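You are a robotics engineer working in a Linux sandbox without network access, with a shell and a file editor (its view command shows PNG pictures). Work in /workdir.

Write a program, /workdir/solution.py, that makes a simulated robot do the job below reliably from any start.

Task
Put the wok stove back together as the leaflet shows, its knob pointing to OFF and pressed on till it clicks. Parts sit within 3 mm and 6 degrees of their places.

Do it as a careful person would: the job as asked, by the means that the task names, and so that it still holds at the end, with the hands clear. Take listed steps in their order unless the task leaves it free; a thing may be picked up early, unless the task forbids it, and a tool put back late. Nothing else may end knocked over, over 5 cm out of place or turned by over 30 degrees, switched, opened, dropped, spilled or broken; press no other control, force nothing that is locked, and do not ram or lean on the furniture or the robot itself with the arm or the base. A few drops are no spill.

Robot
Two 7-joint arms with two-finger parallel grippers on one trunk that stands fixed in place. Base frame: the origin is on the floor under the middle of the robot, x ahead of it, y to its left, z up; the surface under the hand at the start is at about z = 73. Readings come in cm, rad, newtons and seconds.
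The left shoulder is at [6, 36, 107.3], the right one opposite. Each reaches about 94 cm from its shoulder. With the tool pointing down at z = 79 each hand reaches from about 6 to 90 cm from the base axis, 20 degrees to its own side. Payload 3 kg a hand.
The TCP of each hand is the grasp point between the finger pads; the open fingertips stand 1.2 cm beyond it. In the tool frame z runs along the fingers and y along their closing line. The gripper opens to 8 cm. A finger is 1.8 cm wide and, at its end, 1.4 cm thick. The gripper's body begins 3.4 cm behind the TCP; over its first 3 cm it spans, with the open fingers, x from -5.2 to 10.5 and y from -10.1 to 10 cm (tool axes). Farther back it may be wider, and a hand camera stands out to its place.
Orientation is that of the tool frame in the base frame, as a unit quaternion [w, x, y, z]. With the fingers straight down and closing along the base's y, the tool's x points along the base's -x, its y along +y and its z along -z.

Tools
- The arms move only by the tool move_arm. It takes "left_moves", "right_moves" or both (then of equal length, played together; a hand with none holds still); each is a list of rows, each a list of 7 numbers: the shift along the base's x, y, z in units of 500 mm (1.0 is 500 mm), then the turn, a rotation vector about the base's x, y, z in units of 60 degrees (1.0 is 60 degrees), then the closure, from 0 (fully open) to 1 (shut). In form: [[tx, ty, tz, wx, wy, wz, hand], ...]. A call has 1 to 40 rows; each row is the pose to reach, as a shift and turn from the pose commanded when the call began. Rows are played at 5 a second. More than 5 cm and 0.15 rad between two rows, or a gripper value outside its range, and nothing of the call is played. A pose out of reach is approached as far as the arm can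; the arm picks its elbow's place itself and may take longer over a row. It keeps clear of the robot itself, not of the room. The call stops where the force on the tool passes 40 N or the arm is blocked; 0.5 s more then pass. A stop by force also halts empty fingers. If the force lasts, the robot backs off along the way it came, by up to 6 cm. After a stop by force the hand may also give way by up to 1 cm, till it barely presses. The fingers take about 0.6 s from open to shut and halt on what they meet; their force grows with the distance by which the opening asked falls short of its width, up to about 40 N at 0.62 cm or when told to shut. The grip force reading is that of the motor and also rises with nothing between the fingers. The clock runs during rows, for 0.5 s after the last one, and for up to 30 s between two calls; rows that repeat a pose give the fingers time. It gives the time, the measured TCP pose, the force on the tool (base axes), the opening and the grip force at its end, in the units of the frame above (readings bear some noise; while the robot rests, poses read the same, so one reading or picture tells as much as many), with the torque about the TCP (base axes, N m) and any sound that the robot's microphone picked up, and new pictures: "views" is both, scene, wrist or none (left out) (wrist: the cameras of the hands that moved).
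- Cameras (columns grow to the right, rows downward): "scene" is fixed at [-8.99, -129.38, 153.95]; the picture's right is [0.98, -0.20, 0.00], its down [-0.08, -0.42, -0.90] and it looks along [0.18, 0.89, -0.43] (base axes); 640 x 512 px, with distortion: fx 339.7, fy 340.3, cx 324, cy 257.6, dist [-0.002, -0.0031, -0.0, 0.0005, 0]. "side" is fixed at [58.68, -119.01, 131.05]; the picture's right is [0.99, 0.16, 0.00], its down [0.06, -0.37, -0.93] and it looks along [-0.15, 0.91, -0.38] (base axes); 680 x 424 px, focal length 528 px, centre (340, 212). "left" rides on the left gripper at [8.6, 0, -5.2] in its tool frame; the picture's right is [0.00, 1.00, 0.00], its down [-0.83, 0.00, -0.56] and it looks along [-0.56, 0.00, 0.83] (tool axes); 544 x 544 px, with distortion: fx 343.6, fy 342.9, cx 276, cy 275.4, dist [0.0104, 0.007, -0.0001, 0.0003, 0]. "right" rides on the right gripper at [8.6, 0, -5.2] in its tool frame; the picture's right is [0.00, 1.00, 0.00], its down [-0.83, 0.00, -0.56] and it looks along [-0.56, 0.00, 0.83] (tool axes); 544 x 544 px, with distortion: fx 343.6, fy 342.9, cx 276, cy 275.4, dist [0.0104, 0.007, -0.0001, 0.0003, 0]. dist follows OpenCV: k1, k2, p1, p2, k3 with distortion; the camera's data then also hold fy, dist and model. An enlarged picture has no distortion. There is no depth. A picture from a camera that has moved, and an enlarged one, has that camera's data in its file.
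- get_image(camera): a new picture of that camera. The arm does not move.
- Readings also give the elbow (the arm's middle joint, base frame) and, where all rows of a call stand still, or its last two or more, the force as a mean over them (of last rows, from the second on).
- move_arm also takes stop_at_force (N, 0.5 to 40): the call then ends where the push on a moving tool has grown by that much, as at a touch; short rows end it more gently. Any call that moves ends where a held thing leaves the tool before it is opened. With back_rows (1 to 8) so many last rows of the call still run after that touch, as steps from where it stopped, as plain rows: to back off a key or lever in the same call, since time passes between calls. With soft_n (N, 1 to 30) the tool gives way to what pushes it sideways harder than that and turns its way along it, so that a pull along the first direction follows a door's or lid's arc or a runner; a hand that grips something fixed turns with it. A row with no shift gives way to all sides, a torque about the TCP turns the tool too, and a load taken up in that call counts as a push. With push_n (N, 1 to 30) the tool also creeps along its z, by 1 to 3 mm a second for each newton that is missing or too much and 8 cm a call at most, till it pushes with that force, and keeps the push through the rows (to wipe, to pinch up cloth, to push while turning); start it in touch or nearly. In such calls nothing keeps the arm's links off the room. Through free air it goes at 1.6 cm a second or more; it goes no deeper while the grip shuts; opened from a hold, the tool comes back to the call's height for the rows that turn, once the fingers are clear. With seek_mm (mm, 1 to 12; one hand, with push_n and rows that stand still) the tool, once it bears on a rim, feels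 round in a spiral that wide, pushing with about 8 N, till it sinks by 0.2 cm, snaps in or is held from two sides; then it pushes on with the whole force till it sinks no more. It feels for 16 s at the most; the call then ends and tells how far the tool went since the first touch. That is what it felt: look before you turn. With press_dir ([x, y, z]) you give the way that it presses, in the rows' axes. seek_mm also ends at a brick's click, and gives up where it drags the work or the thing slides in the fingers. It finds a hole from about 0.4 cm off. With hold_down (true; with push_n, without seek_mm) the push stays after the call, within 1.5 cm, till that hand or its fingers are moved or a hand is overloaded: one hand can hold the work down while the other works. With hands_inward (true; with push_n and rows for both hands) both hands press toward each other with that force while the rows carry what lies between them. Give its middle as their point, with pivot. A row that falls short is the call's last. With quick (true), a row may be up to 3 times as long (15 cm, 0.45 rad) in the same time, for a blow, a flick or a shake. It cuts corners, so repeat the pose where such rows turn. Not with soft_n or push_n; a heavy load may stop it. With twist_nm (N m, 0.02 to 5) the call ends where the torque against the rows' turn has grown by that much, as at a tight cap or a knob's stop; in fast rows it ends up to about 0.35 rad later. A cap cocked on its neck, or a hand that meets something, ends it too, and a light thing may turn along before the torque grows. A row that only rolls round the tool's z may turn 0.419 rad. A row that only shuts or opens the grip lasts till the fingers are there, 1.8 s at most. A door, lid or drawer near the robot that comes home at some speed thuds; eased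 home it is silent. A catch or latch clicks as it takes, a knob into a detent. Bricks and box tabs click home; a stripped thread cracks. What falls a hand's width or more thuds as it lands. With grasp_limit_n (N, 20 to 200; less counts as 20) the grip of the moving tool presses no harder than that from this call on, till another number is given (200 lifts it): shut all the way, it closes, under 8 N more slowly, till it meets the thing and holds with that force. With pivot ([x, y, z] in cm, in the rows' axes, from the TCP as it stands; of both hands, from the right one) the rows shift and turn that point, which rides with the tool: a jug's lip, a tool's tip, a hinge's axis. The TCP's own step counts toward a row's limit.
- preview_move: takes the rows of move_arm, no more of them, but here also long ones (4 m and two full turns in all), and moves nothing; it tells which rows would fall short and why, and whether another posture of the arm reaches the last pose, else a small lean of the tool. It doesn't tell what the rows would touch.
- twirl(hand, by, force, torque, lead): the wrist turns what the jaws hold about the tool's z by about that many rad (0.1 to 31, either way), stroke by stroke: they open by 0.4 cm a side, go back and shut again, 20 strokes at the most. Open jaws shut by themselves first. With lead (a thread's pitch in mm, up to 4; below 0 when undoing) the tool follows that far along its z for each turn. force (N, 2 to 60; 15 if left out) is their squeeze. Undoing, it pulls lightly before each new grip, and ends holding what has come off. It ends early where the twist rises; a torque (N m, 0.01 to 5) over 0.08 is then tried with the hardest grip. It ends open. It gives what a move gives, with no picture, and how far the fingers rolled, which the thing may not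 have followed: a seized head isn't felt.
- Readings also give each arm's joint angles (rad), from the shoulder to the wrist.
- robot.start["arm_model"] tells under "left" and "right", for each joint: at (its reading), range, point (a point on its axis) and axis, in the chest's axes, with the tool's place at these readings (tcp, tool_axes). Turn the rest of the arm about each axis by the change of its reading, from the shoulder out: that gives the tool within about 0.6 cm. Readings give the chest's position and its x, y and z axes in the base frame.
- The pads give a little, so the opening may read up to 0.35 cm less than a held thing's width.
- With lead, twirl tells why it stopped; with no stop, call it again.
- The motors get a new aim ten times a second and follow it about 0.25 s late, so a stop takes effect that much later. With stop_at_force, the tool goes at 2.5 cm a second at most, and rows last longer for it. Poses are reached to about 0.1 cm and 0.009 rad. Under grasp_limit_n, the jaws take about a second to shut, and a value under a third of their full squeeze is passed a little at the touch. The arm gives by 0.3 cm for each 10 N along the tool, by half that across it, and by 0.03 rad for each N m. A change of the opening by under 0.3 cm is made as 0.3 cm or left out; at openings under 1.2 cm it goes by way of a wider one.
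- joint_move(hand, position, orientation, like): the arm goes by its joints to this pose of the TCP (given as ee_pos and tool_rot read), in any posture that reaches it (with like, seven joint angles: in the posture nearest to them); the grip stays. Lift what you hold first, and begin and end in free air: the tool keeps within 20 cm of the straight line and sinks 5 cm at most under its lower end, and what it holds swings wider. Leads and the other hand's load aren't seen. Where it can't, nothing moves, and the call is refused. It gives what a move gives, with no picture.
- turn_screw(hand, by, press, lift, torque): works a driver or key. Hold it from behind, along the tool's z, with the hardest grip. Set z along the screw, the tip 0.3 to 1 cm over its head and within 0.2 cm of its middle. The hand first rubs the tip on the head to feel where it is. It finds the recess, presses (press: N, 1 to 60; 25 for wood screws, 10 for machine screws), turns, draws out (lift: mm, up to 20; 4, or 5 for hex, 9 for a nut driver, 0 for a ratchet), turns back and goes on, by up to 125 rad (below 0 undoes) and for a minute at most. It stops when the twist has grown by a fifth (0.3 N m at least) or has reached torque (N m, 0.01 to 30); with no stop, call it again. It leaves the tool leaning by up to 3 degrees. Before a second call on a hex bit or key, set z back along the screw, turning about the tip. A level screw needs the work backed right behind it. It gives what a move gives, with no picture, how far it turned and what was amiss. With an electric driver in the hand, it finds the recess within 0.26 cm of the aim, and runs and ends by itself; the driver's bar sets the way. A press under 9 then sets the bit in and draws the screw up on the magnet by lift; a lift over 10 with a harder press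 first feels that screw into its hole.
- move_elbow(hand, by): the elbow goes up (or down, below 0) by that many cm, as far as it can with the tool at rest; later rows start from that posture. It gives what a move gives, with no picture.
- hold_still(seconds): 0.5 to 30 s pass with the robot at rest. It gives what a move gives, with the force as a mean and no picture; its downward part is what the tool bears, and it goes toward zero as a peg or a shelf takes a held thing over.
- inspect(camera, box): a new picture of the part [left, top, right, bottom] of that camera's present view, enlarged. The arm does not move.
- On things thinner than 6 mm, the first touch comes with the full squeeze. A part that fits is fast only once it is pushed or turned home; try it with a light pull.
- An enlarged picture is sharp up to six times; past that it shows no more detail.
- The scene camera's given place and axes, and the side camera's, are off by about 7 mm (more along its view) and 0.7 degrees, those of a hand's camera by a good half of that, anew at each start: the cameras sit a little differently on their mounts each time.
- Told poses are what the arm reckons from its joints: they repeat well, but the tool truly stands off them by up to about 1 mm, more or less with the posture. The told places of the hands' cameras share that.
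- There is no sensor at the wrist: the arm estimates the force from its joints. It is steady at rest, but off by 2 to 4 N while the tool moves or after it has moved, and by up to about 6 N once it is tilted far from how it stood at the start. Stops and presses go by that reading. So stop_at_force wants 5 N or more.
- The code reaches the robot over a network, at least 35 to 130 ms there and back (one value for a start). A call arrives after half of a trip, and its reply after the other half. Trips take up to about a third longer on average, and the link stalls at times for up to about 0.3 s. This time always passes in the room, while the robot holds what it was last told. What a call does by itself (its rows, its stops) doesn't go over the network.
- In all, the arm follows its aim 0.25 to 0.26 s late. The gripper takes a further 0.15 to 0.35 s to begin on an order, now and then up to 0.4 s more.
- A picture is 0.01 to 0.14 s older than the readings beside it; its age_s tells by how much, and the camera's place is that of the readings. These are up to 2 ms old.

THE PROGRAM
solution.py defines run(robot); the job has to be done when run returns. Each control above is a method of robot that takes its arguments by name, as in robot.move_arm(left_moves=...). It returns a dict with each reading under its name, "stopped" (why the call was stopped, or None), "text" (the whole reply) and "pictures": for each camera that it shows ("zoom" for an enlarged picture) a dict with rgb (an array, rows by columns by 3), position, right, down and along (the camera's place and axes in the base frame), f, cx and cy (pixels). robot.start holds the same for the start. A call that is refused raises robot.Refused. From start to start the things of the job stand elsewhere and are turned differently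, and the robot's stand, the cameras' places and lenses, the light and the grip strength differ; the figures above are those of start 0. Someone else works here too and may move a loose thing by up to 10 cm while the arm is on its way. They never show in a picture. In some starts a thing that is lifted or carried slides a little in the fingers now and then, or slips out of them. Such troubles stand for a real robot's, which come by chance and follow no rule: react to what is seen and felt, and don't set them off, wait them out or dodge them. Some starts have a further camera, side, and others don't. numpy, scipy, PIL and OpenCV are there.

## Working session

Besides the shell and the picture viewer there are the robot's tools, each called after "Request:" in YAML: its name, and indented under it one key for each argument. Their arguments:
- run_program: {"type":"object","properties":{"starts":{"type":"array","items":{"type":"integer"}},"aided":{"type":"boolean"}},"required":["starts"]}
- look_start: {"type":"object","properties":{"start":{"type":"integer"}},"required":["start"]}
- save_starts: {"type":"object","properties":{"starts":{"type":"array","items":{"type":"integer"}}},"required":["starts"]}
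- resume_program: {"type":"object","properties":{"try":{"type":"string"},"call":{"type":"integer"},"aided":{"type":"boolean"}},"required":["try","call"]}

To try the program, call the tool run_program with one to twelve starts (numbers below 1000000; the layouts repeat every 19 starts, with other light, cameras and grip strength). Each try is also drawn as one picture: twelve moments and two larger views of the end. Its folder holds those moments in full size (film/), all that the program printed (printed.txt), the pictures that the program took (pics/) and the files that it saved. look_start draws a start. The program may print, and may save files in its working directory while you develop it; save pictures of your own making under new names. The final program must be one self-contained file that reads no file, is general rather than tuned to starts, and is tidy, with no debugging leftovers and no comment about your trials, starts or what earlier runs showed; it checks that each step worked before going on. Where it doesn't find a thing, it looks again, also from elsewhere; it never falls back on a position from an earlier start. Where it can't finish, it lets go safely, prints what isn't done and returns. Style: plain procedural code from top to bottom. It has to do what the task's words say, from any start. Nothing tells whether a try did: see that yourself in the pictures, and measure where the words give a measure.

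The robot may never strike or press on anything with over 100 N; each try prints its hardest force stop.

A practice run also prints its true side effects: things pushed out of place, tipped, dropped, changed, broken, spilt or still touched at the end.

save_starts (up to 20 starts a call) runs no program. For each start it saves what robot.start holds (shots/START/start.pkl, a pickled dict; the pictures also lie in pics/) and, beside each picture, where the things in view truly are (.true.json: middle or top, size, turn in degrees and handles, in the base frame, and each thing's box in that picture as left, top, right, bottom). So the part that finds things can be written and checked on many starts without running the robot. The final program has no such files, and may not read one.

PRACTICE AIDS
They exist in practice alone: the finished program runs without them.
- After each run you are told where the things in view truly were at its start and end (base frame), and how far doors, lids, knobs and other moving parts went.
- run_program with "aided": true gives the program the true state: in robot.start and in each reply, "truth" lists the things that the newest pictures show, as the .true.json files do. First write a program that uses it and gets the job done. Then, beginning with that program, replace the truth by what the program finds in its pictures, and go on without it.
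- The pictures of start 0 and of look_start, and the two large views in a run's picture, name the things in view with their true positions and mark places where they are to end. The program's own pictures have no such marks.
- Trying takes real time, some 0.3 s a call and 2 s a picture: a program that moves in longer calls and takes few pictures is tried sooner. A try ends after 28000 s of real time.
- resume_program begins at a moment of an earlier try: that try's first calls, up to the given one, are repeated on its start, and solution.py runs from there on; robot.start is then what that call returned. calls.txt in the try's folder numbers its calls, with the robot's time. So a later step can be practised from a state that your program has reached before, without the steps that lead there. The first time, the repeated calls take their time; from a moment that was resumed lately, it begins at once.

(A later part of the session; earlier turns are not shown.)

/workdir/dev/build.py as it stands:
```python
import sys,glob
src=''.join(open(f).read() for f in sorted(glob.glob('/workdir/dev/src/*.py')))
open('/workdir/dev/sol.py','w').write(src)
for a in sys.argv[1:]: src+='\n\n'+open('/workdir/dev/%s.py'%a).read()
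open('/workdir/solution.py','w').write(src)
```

```bash
cd /workdir; python3 dev/odd.py 072 | cut -c1-150
```

```text
== 072_start135 layout 2 [440 746s] cpu 83
   [266 442s] lower short -0.37 off [-0.04 -0.03 -0.37] yaw 42 reach 5.3
== 072_start136 layout 3 [464 761s] cpu 79
   [77 144s]   measure drip pan [0.1, 0.11] NO [82.2  24.28 73.69] t15.8 h1.2 moved [-0.37 -0.46 -0.49] 15.5deg
   [77 144s] PICK FAILED drip pan None
   [77 144s] survey (80, 12, -170, -35)
   [282 475s] lower short -0.34 off [ 0.02  0.02 -0.33] yaw 0 reach 9.0
   [443 730s]   stove 0.54 [69.07 -2.   81.16] t0.0 h-0.1 moved [-0.    0.04 -0.  ]
== 072_start137 layout 4 [499 831s] cpu 94
   [92 164s]   measure drip pan [0.71] OK [69.84 -1.91 84.76] t0.5 h2.4 moved [ 0.71 -0.02 -0.03] 0.6deg
   [196 322s] survey (64, -1, 0, -15)
   [199 326s]   measure burner crown [0.78] OK [87.09 -3.7  73.01] t0.3 h0.1 moved [ 1.22  0.02 -1.16] 0.3deg
   [201 329s] plan burner crown None
   [228 400s] END hook_and_drag None
   [244 428s] END set_aside None
   [244 428s] END drag_out None
   [244 428s] END make_room None
   [301 526s] STOP row 8 (right hand): force {'right': [2.2, -0.7, 2.2]}
== 072_start138 layout 5 [454 751s] cpu 97
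   [431 718s] STOP row 8 (right hand): force {'right': [-1.8, 1.8, -0.1]}
== 072_start139 layout 6 [455 728s] cpu 80
   [74 138s]   measure drip pan [0.1, 0.15] NO [88.96 33.05 73.55] t13.4 h7.8 moved [ 2.05  0.12 -0.7 ] 13.0deg
   [74 138s] PICK FAILED drip pan None
   [74 138s] survey (72, 45, -60, -15)
   [437 699s] STOP row 9 (right hand): force {'right': [0.2, 1.6, 4.4]}
   [438 702s] STOP row 5 (right hand): it sank and bears again, or is held from two sides; the commanded pose is now the measured one {'right': [-1.9,
== 072_start140 layout 7 [541 936s] cpu 135
   [82 149s] STOP row 5 (left hand): the held thing left the tool; the commanded pose is now the measured one {'left': [-0.4, 1.5, -1.8]}
   [82 149s] DROPPED at [81.99 47.96 78.05] t179.5 h177.0 picked at [81.94 47.96 76.03]
   [89 175s] END rummage drip pan [81.99 47.96] [81.93 39.95 74.13] t1.9 h-171.0 15s
   [104 202s]   stove 0.55 [73.97  3.04 81.24] t0.0 h0.0 moved [-0.02  0.    0.  ]
   [125 242s]   measure burner base [0.12, 0.17] NO [ 83.62 -16.09  74.36] t0.5 h-0.2 moved [0.82 1.36 0.16] 0.5deg
   [125 242s] PICK FAILED burner base None
   [125 242s] survey (80, -12, 170, -35)
   [141 273s] STOP row 5 (right hand): the held thing left the tool; the commanded pose is now the measured one {'right': [0.4, -2.1, 2.1]}
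   [141 273s] SOUND heard thud
   [141 273s] DROPPED at [ 78.09 -14.23  89.23] t179.7 h-15.4 picked at [ 79.3  -19.27  78.46]
   [145 278s]   measure burner base [0.8, 0.49] OK [ 79.49 -19.21  74.15] t0.2 h0.1 moved [0.1  0.13 0.22] 5.0deg
   [147 292s] END rummage burner base [ 78.09 -14.23] [ 79.51 -19.24  74.11] t0.2 h0.1 13s
   [288 507s] STOP row 8 (right hand): force {'right': [0.0, -1.0, 3.0]}
   [325 560s] STOP row 12 (left hand): the held thing left the tool; the commanded pose is now the measured one {'left': [0.0, 1.3, -2.1]}
   [325 560s] DROPPED at [73.75  4.54 97.92] t159.7 h152.0 picked at [64.69 22.43 81.46]
   [335 580s] END rummage wok support [73.75  4.54] [72.98  8.66 82.39] t67.5 h6.1 22s
   [335 580s] plan wok support None
   [338 609s] plan wok support None
   [361 653s] END set_aside None
   [411 732s]   measure wok support [0.77] OK [79.19 12.53 82.8 ] t0.8 h45.5 moved [-0.06  0.24 -2.24] 0.8deg
   [468 820s]   measure wok support [0.67, 0.86] OK [64.66 39.04 74.15] t0.2 h0.1 moved [ 0.05 -0.32  0.4 ] 5.5deg
== 072_start141 layout 8 [446 682s] cpu 65
== 072_start142 layout 9 [500 846s] cpu 135
   [169 286s] STOP row 7 (right hand): the held thing left the tool; the commanded pose is now the measured one {'right': [0.7, -0.9, -1.2]}
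   [169 286s] DROPPED at [ 65.31 -20.1   90.06] t179.9 h-179.5 picked at [ 63.84 -29.63  75.64]
   [176 307s] END rummage ring cap [ 65.31 -20.1 ] [ 64.01 -26.98  74.1 ] t0.2 h-64.9 11s
   [428 680s] STOP row 3 (right hand): the held thing left the tool; the commanded pose is now the measured one {'right': [1.1, -1.3, -1.6]}
   [428 680s] DROPPED at [ 45.27 -18.62  84.82] t179.6 h146.0 picked at [ 45.35 -18.58  74.52]
   [433 690s]   measure gas knob [0.19, 0.28, 0.29] NO [ 45.5  -19.66  75.93] t129.0 h43.6 moved [0.24 0.1  1.64] 133.6deg
   [434 690s]   measure gas knob [0.28, 0.31, 0.34] NO [ 45.   -19.52  73.57] t131.2 h-114.9 moved [-0.53 -1.44  0.27] 150.2deg
   [435 690s]   measure gas knob [0.29, 0.94, 0.7] OK [ 44.86 -20.65  74.68] t89.6 h146.7 moved [-0.33  0.72  1.41] 46.1deg
   [437 697s] END rummage gas knob [ 45.27 -18.62] [ 44.81 -20.68  74.46] t89.7 h147.3 6s
   [437 697s] plan gas knob None
   [440 725s] plan gas knob None
   [448 756s] END stand_on_board False
   [450 767s] STOP row 17 (right hand): force {'right': [-0.3, -0.6, 0.5]}
   [454 773s] END stand_on_board True
   [454 773s] END set_aside None
   [461 788s]   measure gas knob [0.14, 0.87, 0.66] OK [ 55.35 -23.33  74.13] t0.2 h54.2 moved [-0.34 -0.63 -1.38] 39.9deg
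== 072_start143 layout 10 [445 708s] cpu 70
   [422 675s] STOP row 9 (right hand): force {'right': [0.6, -0.3, -0.8]}
== 072_start144 layout 11 [436 749s] cpu 88
== 072_start145 layout 12 [482 794s] cpu 81
   [198 337s]   measure burner crown [0.02, 0.09] NO [ 64.94 -20.73  74.47] t14.5 h-0.1 moved [-1.43  1.75  0.2 ] 14.5deg
   [198 337s] PICK FAILED burner crown None
   [198 337s] survey (66, -22, 0, -15)
   [245 414s] STOP row 4 (right hand): the held thing left the tool; the commanded pose is now the measured one {'right': [-1.0, 1.1, -0.4]}
   [245 414s] DROPPED at [ 49.07 -24.39  87.68] t166.6 h-132.1 picked at [ 48.81 -24.7   75.16]
   [250 423s]   measure centre cap [0.95, 0.46] OK [ 44.26 -25.12  73.04] t0.2 h-162.0 moved [-0.08 -0.02 -0.41] 3.6deg
   [252 428s] END rummage centre cap [ 49.07 -24.39] [ 44.28 -25.12  72.97] t0.2 h-162.1 4s
   [393 634s] STOP row 8 (left hand): force {'left': [1.3, 0.2, 1.3]}
== 072_start146 layout 13 [440 695s] cpu 72
   [417 659s]   stove 0.55 [74.01  7.87 81.17] t0.0 h0.1 moved [-0.05 -0.1  -0.  ]
   [417 659s]   stove 0.52 [74.01  7.75 81.17] t0.0 h-0.3 moved [-0.05 -0.22 -0.  ]
```

View /workdir/runs/072_start140/film.png

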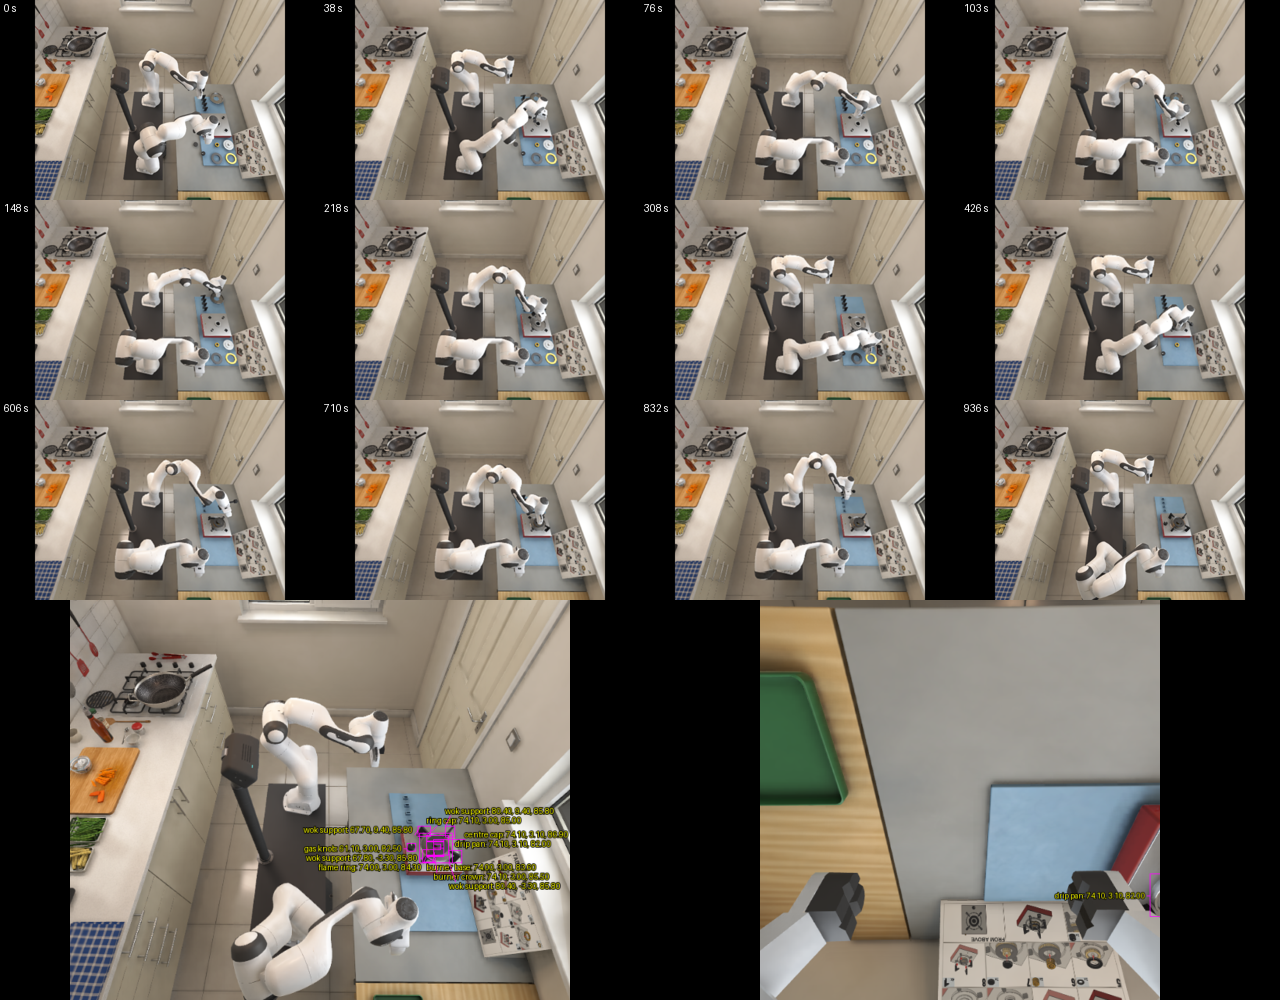

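```bash
cd /workdir; sed -n '1,149p' dev/src/a_*.py; cat dev/src/b_*.py
```

```text
"""Puts the wok stove back together in the leaflet's order.

Lengths are in cm and poses are 4 x 4 matrices in the base frame. Each thing has a model of
solids and edges. The edges are fitted to the hand cameras' pictures to tell where the thing
is; the solids tell what hides it and what a hand would run into.

First the stove is found and both hand cameras are checked against it. Then each part in turn is
found, gripped, measured in the fingers, lowered into its seat and checked there in a picture.
A part that has been moved or has slipped away is sought again and taken anew.
"""
from contextlib import suppress
from functools import lru_cache
from itertools import product
from types import SimpleNamespace

import cv2
import numpy as np
from scipy.optimize import least_squares
from scipy.spatial.transform import Rotation

HANDS = ("right", "left")
UP = np.array([0.0, 0.0, 1.0])


# ---------------------------------------------------------------- poses

def shift(x, y, z):
    pose = np.eye(4)
    pose[:3, 3] = x, y, z
    return pose


def spin(vector):
    pose = np.eye(4)
    pose[:3, :3] = cv2.Rodrigues(np.asarray(vector, float))[0]
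    return pose


def turn(axis, degrees):
    return spin(np.radians(degrees) * np.eye(3)["xyz".index(axis)])


def spin_at(point, vector):
    return shift(*point) @ spin(vector) @ shift(*-np.asarray(point))


def raised(pose, height):
    return shift(0, 0, height) @ pose


def rotation_of(pose):
    return Rotation.from_matrix(pose[:3, :3]).as_rotvec()


def inverse(pose):
    return np.linalg.inv(pose)


def carry(pose, points):
    return np.asarray(points) @ pose[:3, :3].T + pose[:3, 3]


def unit(vectors):
    return vectors / (np.linalg.norm(vectors, axis=-1, keepdims=True) + 1e-12)


def dot(a, b):
    return (a * b).sum(-1)


def tilt_of(pose):
    return np.degrees(np.arccos(np.clip(pose[2, 2], -1, 1)))


def heading_of(vector):
    return np.degrees(np.arctan2(vector[1], vector[0]))


def wrap(degrees):
    return (degrees + 180) % 360 - 180


# ---------------------------------------------------------------- models

def outline_normals(corners):
    """Outward normal of each side of an anticlockwise polygon; side k begins at corner k."""
    sides = np.roll(corners, -1, 0) - corners
    return unit(sides[:, ::-1] * [1, -1])


def ring(r0, r1, z0, z1, inner=0.0, outer=0.0, foot=0.0):
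    """A ring or disc about z, with chamfers inside and outside its top and round its foot.

    An edge sample holds its point, its direction and the normals of its two faces.
    """
    corners = [(r0, z0), (r1 - foot, z0), (r1, z0 + foot), (r1, z1 - outer),
               (r1 - outer, z1), (r0 + inner, z1), (r0, z1 - inner)]
    corners = np.array(list(dict.fromkeys(corners)), float)
    normals = outline_normals(corners)
    edges = []
    for (r, z), a, b in zip(corners, np.roll(normals, 1, 0), normals):
        if r > 0:
            angle = np.linspace(0, 2 * np.pi, int(20 + 9 * r), endpoint=False)
            out = np.stack([np.cos(angle), np.sin(angle), 0 * angle], 1)
            edges.append(np.stack([r * out + z * UP, np.cross(UP, out),
                                   a[0] * out + a[1] * UP, b[0] * out + b[1] * UP], 1))
    edges = np.concatenate(edges)
    low, high = z0 + foot, z1 - max(inner, outer)
    rings = [(r0, r1 - foot, z0, high), (r0, r1, low, high), (r0 + inner, r1 - outer, low, z1)]
    return SimpleNamespace(edges=edges, rounding=np.zeros(len(edges)),
                           rings=list(dict.fromkeys(rings)), blocks=[])


def block(corners, half, pose=np.eye(4), spacing=0.25, rounding=0.0, least=2):
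    """A convex anticlockwise outline in x and z, reaching `half` to either side in y."""
    corners = np.array(corners, float)
    points = np.insert(corners, 1, 0, axis=1)
    normals = np.insert(outline_normals(corners), 1, 0, axis=1)
    side = np.array([0.0, 1.0, 0.0])
    lines = []
    for k, point in enumerate(points):
        following = points[(k + 1) % len(points)]
        lines.append((point - half * side, point + half * side, normals[k - 1], normals[k]))
        lines += [(point + half * s, following + half * s, normals[k], s) for s in (side, -side)]
    edges = []
    for a, b, first, second in lines:
        count = max(least, int(np.linalg.norm(b - a) / spacing))
        edges += [(a + (b - a) * (k + 0.5) / count, unit(b - a), first, second) for k in range(count)]
    edges = np.array(edges) @ pose[:3, :3].T
    edges[:, 0] += pose[:3, 3]
    faces = np.vstack([normals, side, -side]) @ pose[:3, :3].T
    offsets = np.append(dot(normals, points), [half, half]) + faces @ pose[:3, 3]
    return SimpleNamespace(edges=edges, rounding=np.full(len(edges), rounding),
                           rings=[], blocks=[(faces, offsets)])


def box(x0, x1, half, z0, z1, **options):
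    return block([(x0, z0), (x1, z0), (x1, z1), (x0, z1)], half, **options)


def depth_outside(shape, points):
    """About how far each point lies outside the shape (below 0: inside)."""
    radius, z = np.hypot(points[:, 0], points[:, 1]), points[:, 2]
    gaps = [np.maximum.reduce([r0 - radius if r0 else z0 - z, radius - r1, z0 - z, z - z1])
            for r0, r1, z0, z1 in shape.rings]
    gaps += [(points @ faces.T - offsets).max(1) for faces, offsets in shape.blocks]
    return np.min(gaps, 0)




# ---------------------------------------------------------------- pictures

def thing(shape, pose, margin=0.0):
    return SimpleNamespace(shape=shape, pose=pose, margin=margin)


def told_camera(picture):
    pose = shift(*picture["position"])
    axes = np.transpose([picture["right"], picture["down"], picture["along"]])
    pose[:3, :3] = Rotation.from_matrix(axes).as_matrix()
    return pose


def make_view(picture, camera, in_front):
    """A picture made ready for finding edges; `in_front` lists what may hide them."""
    image = cv2.GaussianBlur(np.sqrt(picture["rgb"].astype(np.float32) / 255 + 0.01), (0, 0), 0.9)
    dx, dy = (cv2.Sobel(image, cv2.CV_32F, *order, scale=1 / 8) for order in ((1, 0), (0, 1)))
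    xx, yy, xy = dot(dx, dx), dot(dy, dy), dot(dx, dy)
    grain = max(float(np.sqrt(np.percentile(xx + yy, 35))), 0.0012)
    xx, yy, xy = (cv2.GaussianBlur(a, (0, 0), 1.3) for a in (xx, yy, xy))
    slant = np.dstack([xx - yy, 2 * xy]) / (xx + yy + (2.5 * grain + 0.008) ** 2)[..., None]
    return SimpleNamespace(rgb=picture["rgb"], image=image, slant=slant, grain=grain, camera=camera,
                           to_camera=inverse(camera), f=picture["f"], in_front=in_front,
                           centre=np.array([picture["cx"], picture["cy"]]) - 0.5)


def project(view, points):
    local = carry(view.to_camera, points)
    return view.centre + view.f * local[..., :2] / np.maximum(local[..., 2:], 1e-3)


def in_picture(view, pixels, border=4):
    return ((pixels > border) & (pixels < np.array(view.image.shape[1::-1]) - border)).all(-1)


def sample(image, pixels):
    pixels = pixels.astype(np.float32)
    return cv2.remap(image, pixels[..., 0], pixels[..., 1], cv2.INTER_LINEAR)


def hidden_by(other, points, eye):
    """Which lines of sight from the points to the eye pass through the other thing."""
    to_local = inverse(other.pose)
    start = carry(to_local, points)
    ray = carry(to_local, eye) - start + 1e-9
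    grow = other.margin - 0.02
    hidden = np.zeros(len(points), bool)
    closest = -dot(start[:, :2], ray[:, :2]) / dot(ray[:, :2], ray[:, :2])
    for r0, r1, z0, z1 in other.shape.rings:
        ends = np.sort((np.array([[z0 - grow], [z1 + grow]]) - start[:, 2]) / ray[:, 2], 0).clip(0, 1)
        along = np.vstack([ends, closest.clip(*ends)])
        radius = np.hypot(start[:, 0] + along * ray[:, 0], start[:, 1] + along * ray[:, 1])
        hidden |= (ends[1] > ends[0]) & (radius[2] < r1 + grow) & (radius.max(0) > r0 - grow)
    for faces, offsets in other.shape.blocks:
        rate = ray @ faces.T
        along = (offsets + grow - start @ faces.T) / rate
        hidden |= np.where(rate < 0, along, 0).max(1) < np.where(rate > 0, along, 1).min(1)
    return hidden


def visible_edges(view, shape, pose, others):
    """Points and directions of the edges in sight, and the directions across them."""
    edges = carry_edges(pose, shape.edges)
    eye = view.camera[:3, 3]
    facing = dot(edges[:, 2:], unit(eye - edges[:, :1])) > 0.03
    end_on = abs(dot(edges[:, 1], unit(eye - edges[:, 0]))) > 0.95
    keep = np.flatnonzero(facing.any(1) & ~end_on & in_picture(view, project(view, edges[:, 0])))
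    for other in [thing(shape, pose), *view.in_front, *others]:
        keep = keep[~hidden_by(other, edges[keep, 0], eye)]
    points, along, first, second = edges[keep].transpose(1, 0, 2)
    across = unit(np.cross(along, eye - points))
    corner = (first + second) / (1 + dot(first, second))[:, None]
    outline = across * np.sign(dot(across, corner))[:, None]
    surface = np.where(facing[keep].all(1)[:, None], unit(corner), outline)
    return points + shape.rounding[keep, None] * (surface - corner), along, across


def edge_offsets(view, points, along, across, reach):
    """How far across each model edge the picture's edge lies, and how clear it is (0 to 1)."""
    pixel = carry(view.to_camera, points)[:, 2] / view.f
    at = project(view, points)
    step = project(view, points + pixel[:, None] * across) - at
    slide = unit(project(view, points + pixel[:, None] * along) - at)
    width = np.maximum(reach / pixel, 1.0)[:, None]
    steps = np.arange(-int(2.2 * width.max()) - 3, int(2.2 * width.max()) + 4)
    line = at[:, None] + steps[:, None] * step[:, None]
    profile = sum(sample(view.image, line + a * slide[:, None]) for a in (-2, 0, 2)) / 3
    slope = np.linalg.norm(profile[:, 2:] - profile[:, :-2], axis=2) / 2
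    before, here, after, steps = slope[:, :-2], slope[:, 1:-1], slope[:, 2:], steps[2:-2]
    peak = (here >= before) & (here > after) & in_picture(view, line[:, 2:-2], 3)
    strength = np.maximum(here - 1.3 * view.grain, 0) * peak
    best = (np.sqrt(strength) * np.exp(-0.5 * (steps / width) ** 2)).argmax(1)
    before, here, after, strength = (a[np.arange(len(best)), best] for a in (before, here, after, strength))
    fraction = 0.5 * (before - after) / np.minimum(before - 2 * here + after, -1e-6)
    return (steps[best] + fraction.clip(-1, 1)) * pixel, np.minimum(strength / (2 * view.grain + 0.006), 1), pixel


COARSE = (0.3, 0.2, 0.14, 0.1, 0.07, 0.05, 0.03)
FINE = (0.1, 0.07, 0.05, 0.03, 0.02)
FREE = (0, 0, 0, 0, 0, 0)
LEVEL = (0, 0, 300, 3e4, 3e4, 0)
SLIDING = (0, 0, 300, 3e4, 3e4, 3e3)
CLAMPED = (0, 0, 0, 3e3, 3e3, 3e3)


def fit(views, shape, pose, others=(), reaches=COARSE, stiff=FREE):
    """Moves a model on to the pictures' edges. Gives its pose and the share of edges that match.

    `stiff` weighs against shifts along, then turns about, the base's x, y and z.
    """
    first = pose
    for k, reach in enumerate(reaches):
        if k % 2 == 0:
            local = [[a @ pose[:3, :3] for a in (points - pose[:3, 3], along)]
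                     for points, along, _ in (visible_edges(view, shape, pose, others) for view in views)]
        found = []
        for view, (points, along) in zip(views, local):
            if len(points):
                points, along = carry(pose, points), along @ pose[:3, :3].T
                across = unit(np.cross(along, view.camera[:3, 3] - points))
                found.append((points, across, *edge_offsets(view, points, along, across, reach)))
        if sum(len(f[0]) for f in found) < 25:
            return pose, 0.0
        points, across, offsets, clear, pixel = (np.concatenate(a) for a in zip(*found))
        middle = points.mean(0)
        slopes = np.hstack([across, np.cross(points - middle, across)])
        so_far = pose @ inverse(first)
        moved = np.append(middle - carry(inverse(so_far), middle), rotation_of(so_far))
        damping = np.array([0.05, 0.05, 0.05, 0.4, 0.4, 0.4])
        change = np.zeros(6)
        for spread in (1.5, 0.8, 0.5, 0.5):
            weight = clear / (1 + ((offsets - slopes @ change) / (spread * np.maximum(reach, pixel))) ** 2) ** 2
            weighted = slopes.T * weight
            change = np.linalg.solve(weighted @ slopes + np.diag(damping + stiff), weighted @ offsets - stiff * moved)
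        pose = shift(*change[:3]) @ spin_at(middle, change[3:]) @ pose
    misfit = (offsets - slopes @ change) / np.hypot(0.015, 0.7 * pixel)
    return pose, float(np.mean(clear * np.exp(-0.5 * misfit ** 2)))


def slant_of(view, points, along):
    """What the picture's `slant` would be on clear edges through these points."""
    x, y = np.moveaxis(unit(project(view, points + 0.01 * along) - project(view, points)), -1, 0)
    return np.stack([y ** 2 - x ** 2, -2 * x * y], -1).astype(np.float32)


def sweep(view, shape, pose, half, others=(), samples=90):
    """Slides a model over a level square. Gives the pose where it matches best, and how well."""
    points, along, _ = visible_edges(view, shape, pose, others)
    if len(points) < 30:
        return pose, 0.0
    chosen = np.linspace(0, len(points) - 1, min(samples, len(points))).astype(int)
    points, along = points[chosen], along[chosen]
    count = int(np.ceil(half * view.f / np.linalg.norm(pose[:3, 3] - view.camera[:3, 3]) / 2.5))
    steps = np.linspace(-half, half, 2 * min(count, 20) + 1)
    grid = np.stack(np.meshgrid(steps, steps, 0), -1).reshape(-1, 3)
    x, y, z = (np.float32(a)[:, None] + np.float32(b) for a, b in
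               zip(view.to_camera[:3, :3] @ grid.T, carry(view.to_camera, points).T))
    found = cv2.remap(view.slant, x / z * view.f + np.float32(view.centre[0]),
                      y / z * view.f + np.float32(view.centre[1]), cv2.INTER_LINEAR)
    match = found.reshape(len(grid), -1) @ slant_of(view, points, along).ravel() / len(points)
    return shift(*grid[match.argmax()]) @ pose, float(match.max())
```

```bash
cd /workdir; cat dev/src/c_*.py
```

```text
def ranked(results):
    return sorted(results, key=lambda result: -result[1])


def best_of(results):
    return ranked(results)[0]


def apart(results, distance):
    """The results, best first, without those that lie near a better one."""
    kept = []
    for pose, score in ranked(results):
        if all(np.linalg.norm((pose - other)[:2, 3]) > distance for other, _ in kept):
            kept.append((pose, score))
    return kept


def polish(views, shape, pose, others=(), spread=0.15, lean=3.0, tries=8, stiff=FREE):
    """Fits from several nearby first guesses, as chamfers put look-alike edges side by side."""
    chance = np.random.default_rng(0)
    best = fit(views, shape, pose, others, FINE, stiff)
    middle = carry(pose, shape.edges[:, 0].mean(0))
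    sight = unit(middle - views[-1].camera[:3, 3])
    free = np.array(stiff) == 0
    for k in range(tries):
        nudge = (0.4 * chance.normal(0, spread, 3) + 2 * chance.normal(0, spread) * sight) * free[:3]
        twist = np.radians(chance.normal(0, lean, 3)) * free[3:]
        twist -= (twist @ pose[:3, 2]) * pose[:3, 2]
        guess = shift(*nudge) @ spin_at(middle, twist) @ (best[0] if k > tries / 2 else pose)
        best = best_of([best, fit(views, shape, guess, others, FINE if k % 2 else COARSE, stiff)])
    return best_of([best, fit(views, shape, best[0], others, FINE[2:], stiff)])


def leanings(shape):
    """The ways in which a round part may lean, as turns about its middle."""
    radius, height = radius_of(shape), height_of(shape)
    angles = (7, 14) if radius > 7 else (9, 18) if radius > 4 else (13, 26, 38)
    turns = [np.eye(4)]
    for k, degrees in enumerate(angles):
        for angle in np.linspace(0, 2 * np.pi, 12 if k else 8, endpoint=False):
            turns.append(spin_at(UP * height / 2, np.radians(degrees) * np.array([np.cos(angle), np.sin(angle), 0])))
    return turns


def attitudes(shape):
    """A round part turned every way."""
    tilts = np.degrees(np.arccos(np.linspace(1, -1, int(25 + 45 * radius_of(shape)))))
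    return [grounded(shape, turn("z", 137.5 * k) @ turn("y", tilt)) for k, tilt in enumerate(tilts)]


def share_in_sight(view, shape, pose, others):
    """1 for a thing in plain sight, less where much of it is hidden or outside the picture."""
    return min(len(visible_edges(view, shape, pose, others)[0]) / (0.35 * len(shape.edges)), 1.0)


def is_edge_on(view, pose):
    """Seen so, a round part's edges are straight lines, and any straight line would pass for it."""
    return abs(unit(view.camera[:3, 3] - pose[:3, 3]) @ pose[:3, 2]) < 0.35


def without_edges_of(view, known):
    """The view with the edges of known things rubbed out, so that a search passes them by."""
    slant = view.slant.copy()
    for one in known:
        for pixel in project(view, visible_edges(view, one.shape, one.pose, known)[0]):
            cv2.circle(slant, (round(pixel[0]), round(pixel[1])), 3, (0, 0), -1)
    return SimpleNamespace(**{**vars(view), "slant": slant})


def scan(view, shape, levels, heading=0.0, others=()):
    """Where in the picture an upright model matches, best first; `levels` gives a place's height."""
    found = []
    for x in np.arange(28.0, 96, 8):
        for y in np.arange(-64.0, 65, 8):
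            pose = shift(x, y, levels(x, y)) @ turn("z", heading)
            if in_picture(view, project(view, pose[:3, 3]), -10):
                pose, match = sweep(view, shape, pose, 4.1, others, 60)
                found.append((pose, match * share_in_sight(view, shape, pose, others)))
    return apart(found, 2.5)


def settle(view, shape, pose, others, half=1.6):
    """The best fit of a round part near an upright first guess, however it leans."""
    swept = [sweep(view, shape, pose @ leaning, half, others) for leaning in leanings(shape)]
    return best_of([fit([view], shape, guess, others) for guess, _ in ranked(swept[1:])[:3] + swept[:1]])


def find_stove(view, level):
    """The stove's pose and how well it matches: first its collar is sought, then its heading."""
    found = []
    for collar, _ in scan(view, COLLAR, lambda x, y: level)[:4]:
        swept = [sweep(view, STOVE, collar @ turn("z", degrees), 0.6, samples=250) for degrees in range(0, 360, 3)]
        for guess, _ in ranked(swept)[:4]:
            found.append(fit([view], STOVE, guess, reaches=(0.5, 0.4) + COARSE, stiff=(0, 0, 0, 300, 300, 0)))
    return best_of(found + [(None, 0.0)])


def with_pointer(view, pose):
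    """The knob's pose turned to its pointer, or None if no such pair of straight edges shows on its top."""
    headings, radii, sides = np.arange(0, 360, 1.5), np.arange(0.4, 1.62, 0.05), np.arange(-17, 18) * 0.02
    stripe = np.stack(np.meshgrid(radii, sides, 2.44), -1).reshape(-1, 3)
    pixels = np.array([project(view, carry(pose @ turn("z", heading), stripe)) for heading in headings])
    light = sample(view.image, pixels).reshape(len(headings), len(sides), len(radii), 3)
    steps, sides = np.linalg.norm(light[:, 4:] - light[:, :-4], axis=3) + 1e-6, sides[2:-2]
    straight = np.percentile(steps, 30, axis=2)
    strength = np.sqrt(straight[:, 3:10].max(1) * straight[:, -10:-3].max(1))
    best = strength.argmax()
    if strength[best] < 2.2 * strength[abs(wrap(headings - headings[best])) > 40].max():
        return None
    middle = sum(np.average(sides[half, None] + 0 * radii, 0, steps[best, half] ** 4) / 2
                 for half in (sides < -0.07, sides > 0.07))
    slope = (np.polyfit(radii, middle, 1)[0] + np.mean(middle / radii)) / 2
    return pose @ turn("z", headings[best] + np.degrees(slope))


def is_dark(view, shape, pose):
    """Whether the picture is clearly darker within a model's outline than it is on the whole."""
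    inside = project(view, carry(pose, shape.edges[:, 0] - 0.3 * shape.edges[:, 2:].sum(1)))
    return np.median(sample(view.image, inside[None])) < 0.87 * np.median(view.image)


def dark_votes(view, points, screening, known):
    """What a view tells of each point: 1 if it is dark, less if a known thing explains that, -2 if it is light."""
    light, eye, pixels = view.image.max(2), view.camera[:3, 3], project(view, points)
    seen = np.flatnonzero(in_picture(view, pixels))
    for one in screening + view.in_front:
        seen = seen[~hidden_by(one, points[seen], eye)]
    columns, rows = pixels[seen].round().astype(int).T
    votes = np.zeros(len(points))
    votes[seen] = np.interp(light[rows, columns] / np.median(light), [0.68, 0.87], [1, -2])
    dark = np.flatnonzero(votes > 0)
    explained = [hidden_by(thing(one.shape, one.pose, 0.25), 2 * points[dark] - eye, eye) for one in known]
    votes[dark[np.any(explained, 0)]] *= 0.4
    return votes


def filling_poses(views, votes, corner, cell):
    """Poses in which a support's body gathers most votes from a grid and its outline most edges; best first.

    They are the ends of many random walks, whose states are a place for its middle and a quaternion.
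    """
    chance, walks, middle = np.random.default_rng(0), 5000, np.array([0.0, 0.0, 5.0])
    plane = np.mgrid[-3.6:1.5:0.8, 0:1, 0.5:9:0.9].reshape(3, -1).T
    body = plane[depth_outside(SUPPORT.shape, plane) < -0.15] - middle
    edges = SUPPORT.shape.edges[SUPPORT.shape.edges[:, 3, 1] > 0.9][::6]
    outline, along = edges[:, 0] * [1, 0, 1] - middle, edges[:, 1]
    slants = [cv2.GaussianBlur(view.slant, (0, 0), 1.5) for view in views]
    likely = corner + cell * (np.argwhere(votes >= min(1, votes.max())) + 0.5)
    states = np.hstack([chance.choice(likely, walks), chance.normal(0, 0.5, (walks, 4))])
    best = np.full(walks, -np.inf)
    for step in np.geomspace(1.2, 0.1, 70):
        tried = states + step * chance.normal(0, [1, 1, 1, 0.17, 0.17, 0.17, 0.17], states.shape)
        tried[:, 3:] = unit(tried[:, 3:])
        places, axes = tried[:, None, :3], Rotation.from_quat(tried[:, 3:]).inv().as_matrix()
        cells = ((places + body @ axes - corner) / cell).astype(int).clip(0, np.array(votes.shape) - 1)
        score, points = votes[tuple(cells.T)].mean(0), places + outline @ axes
        for view, slant in zip(views, slants):
            score += 1.3 * dot(sample(slant, project(view, points)), slant_of(view, points, along @ axes)).mean(1)
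        states[score >= best], best = tried[score >= best], np.maximum(score, best)
    poses = [shift(*state[:3]) @ spin(Rotation.from_quat(state[3:]).as_rotvec()) @ shift(*-middle) for state in states]
    return [pose for pose, _ in apart(ranked(zip(poses, best))[:2000], 0.5)]


def measure(view, kind, guess, others, astray=False):
    """A loose or seated part's pose near a guess, or None if it isn't there. A part gone astray may lie any way up."""
    is_round = kind is not SUPPORT
    shape, stiff = (kind.shape, FREE) if is_round or astray else (kind.standing, LEVEL)
    pose, score = polish([view], shape, guess, others, stiff=stiff)
    if score < 0.72:
        guess = settle(view, shape, guess, others)[0] if is_round else sweep(view, shape, guess, 1.6, others)[0]
        pose, score = best_of([(pose, score + 0.02), polish([view], shape, guess, others, stiff=stiff)])
    if kind.reversible and pose[2, 2] < -0.3:
        pose, score = polish([view], shape, pose @ overturned(shape), others)
    if astray and is_round and not kind.reversible:
        other_way, other_score = polish([view], shape, pose @ overturned(shape), others)
        pose, score = (other_way, other_score) if other_score > score + 0.04 else (pose, score)
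    if score < 0.5 or not (is_round or is_dark(view, shape, pose)):
        return None
    return with_pointer(view, pose) if kind is KNOB and tilt_of(pose) < 45 else pose


def measure_held(view, kind, guess, tool):
    """A held part's pose, or None. It may have slid down between the pads, or been turned there."""
    expected = max(len(visible_edges(view, kind.shape, guess, ())[0]), 1)

    def tried(first, *options):
        pose, score = fit([view], kind.shape, first, (), *options)
        in_sight = min(len(visible_edges(view, kind.shape, pose, ())[0]) / expected, 1)
        return pose, score * in_sight - 0.008 * tilt_of(inverse(guess) @ pose)

    best = guess, 0.0
    for degrees in (0, -5, 5, -10, 10):
        turned = spin_at(tool[:3, 3], np.radians(degrees) * tool[:3, 1]) @ guess
        fits = [tried(shift(*side * tool[:3, 1] - slid * UP) @ turned, COARSE, CLAMPED)
                for slid in np.arange(-0.3, 2.6, 0.3) for side in (-0.12, 0.12)]
        best = best_of([best] + [tried(pose, FINE) for pose, _ in ranked(fits)[:4]])
        if best[1] > 0.68:
            break
    if best[1] < 0.45:
        return None
    pointed = with_pointer(view, best[0]) if kind is KNOB else None
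    return best[0] if pointed is None else pointed
```

```bash
cd /workdir/dev && rm -rf src_v15 && cp -r src src_v15 && python3 build.py && cd .. && wc -l solution.py && python3 -m pyflakes solution.py 2>&1 | head; grep -n -i -E "print\(|open\(|pickle|debug|truth|start [0-9]|trial|TODO" solution.py; awk 'length>120' solution.py | wc -l; python3 - <<'E'
import ast,re,collections
s=open('/workdir/solution.py').read(); t=ast.parse(s)
names=[n.name for n in t.body if isinstance(n,(ast.FunctionDef,ast.ClassDef))]+[x.id for n in t.body if isinstance(n,ast.Assign) for x in n.targets if isinstance(x,ast.Name)]
print('unused',[n for n in names if len(re.findall(r'\b%s\b'%n,s))<2]); print('dups',[n for n,c in collections.Counter(names).items() if c>1])
E
md5sum solution.py
```

```text
1776 solution.py
python3.13: No module named pyflakes
1775:        print(f"Not done: {trouble}. Still to go on: {left_over or 'nothing else'}.")
0
unused []
dups []
f185d6306ceb7d88a24211345b6927fd  solution.py
```

Request:
run_program:
  starts: [147]

```text
start 147: the program ran to its end; ended at 1176 s after 648 calls; force stops 0; side effects: none; picture: runs/073_start147/film.png
truly, at the start (base frame, cm): drip pan middle [76.8, 33.9, 75.0], turned -122.0 degrees; burner base middle [77.8, -22.5, 76.5], turned -90.0 degrees; flame ring middle [77.8, -35.5, 74.9], turned -90.0 degrees; ring cap middle [63.8, -35.5, 74.9], turned -90.0 degrees; burner crown middle [66.3, -22.5, 75.5], turned -90.0 degrees; centre cap middle [49.0, -6.6, 74.0], turned -88.0 degrees; wok support middle [58.6, 34.0, 78.8], turned 0.0 degrees; wok support middle [58.6, 28.5, 78.8], turned 0.0 degrees; wok support middle [58.6, 23.0, 78.8], turned 0.0 degrees; wok support middle [58.6, 17.5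, 78.8], turned 0.0 degrees; gas knob middle [46.6, -28.6, 74.2], turned 144.0 degrees; wok stove middle [67.9, -2.0, 78.6], turned -90.0 degrees; blue draining board middle [67.3, -2.0, 74.5], turned -90.0 degrees
truly, at the end (base frame, cm): drip pan middle [69.2, -2.0, 82.0], turned -123.0 degrees; burner base middle [69.0, -2.0, 83.6], turned -90.0 degrees; flame ring middle [69.0, -1.9, 84.3], turned -91.0 degrees; ring cap middle [69.1, -2.0, 85.0], turned -90.0 degrees; burner crown middle [69.0, -2.0, 85.5], turned -90.0 degrees; centre cap middle [69.0, -1.9, 86.9], turned -168.0 degrees; wok support middle [75.5, -8.3, 85.8], turned -45.0 degrees; wok support middle [75.4, 4.4, 85.8], turned 45.0 degrees; wok support middle [62.7, -8.4, 85.8], turned -135.0 degrees; wok support middle [62.8, 4.4, 85.8], turned 135.0 degrees; gas knob middle [56.1, -2.0, 82.5], turned -89.0 degrees
truly, parts that move: door lever turns from 0 (shut) to 40 (open) degrees: -0 at the start, -0 to -0 on the way, -0 at the end
```

View /workdir/runs/073_start147/film.png

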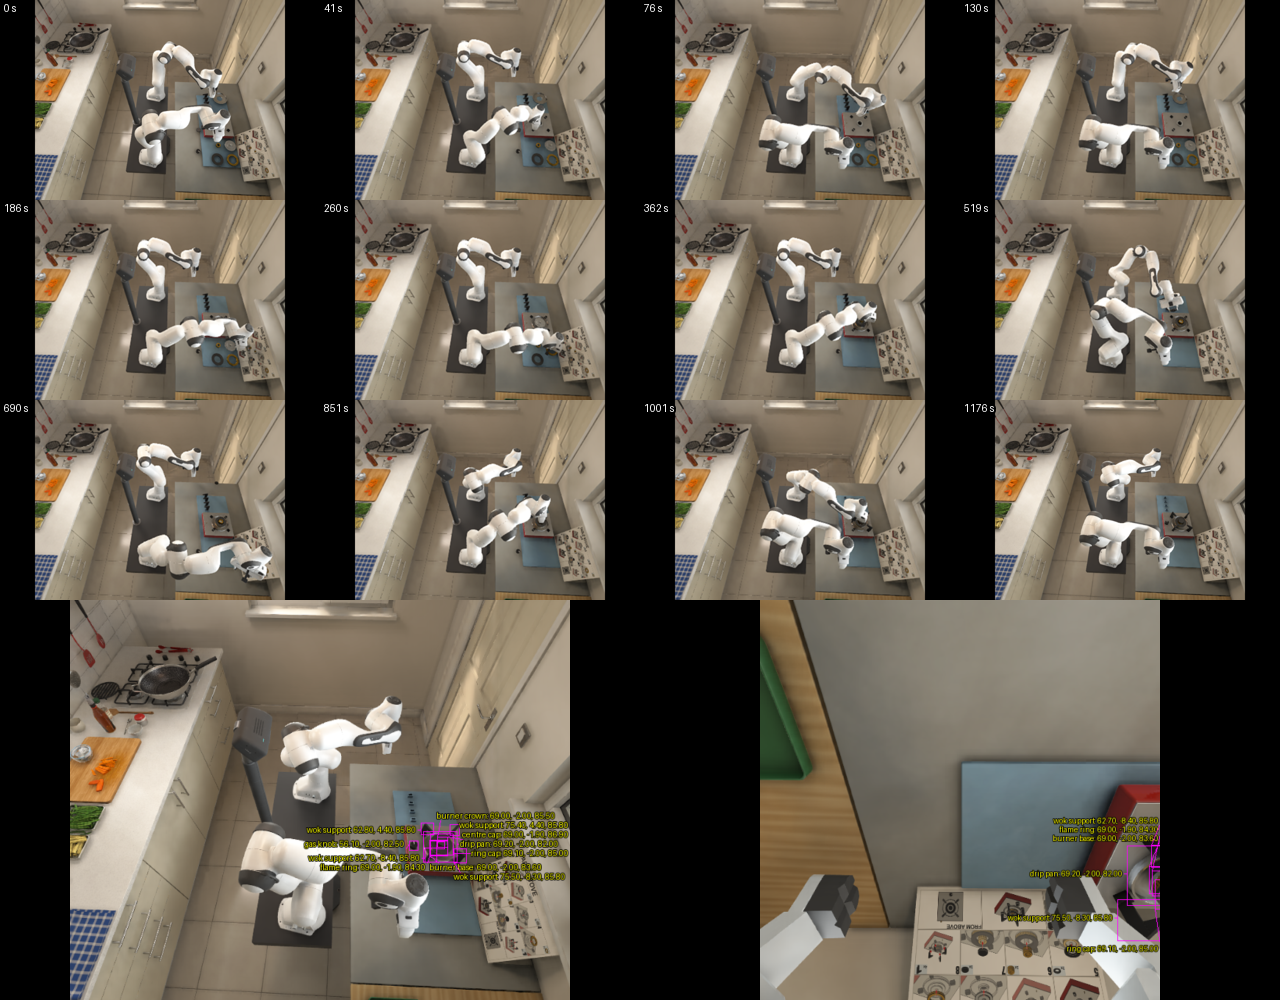

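```bash
cd /workdir; cat runs/073_start147/printed.txt; ls runs/073_start147 runs/073_start147/film; ls runs/073_start147/pics | wc -l; awk 'NR>1{d=$2-p; if(d>12) print $1,$2,$4,"gap",d} {p=$2}' runs/073_start147/calls.txt
```

```text
runs/073_start147:
calls.txt
film
film.png
pics
printed.txt
solution.py

runs/073_start147/film:
00_0s.png
01_41s.png
02_76s.png
03_130s.png
04_186s.png
05_260s.png
06_362s.png
07_519s.png
08_690s.png
09_851s.png
10_1001s.png
11_1176s.png
380
```

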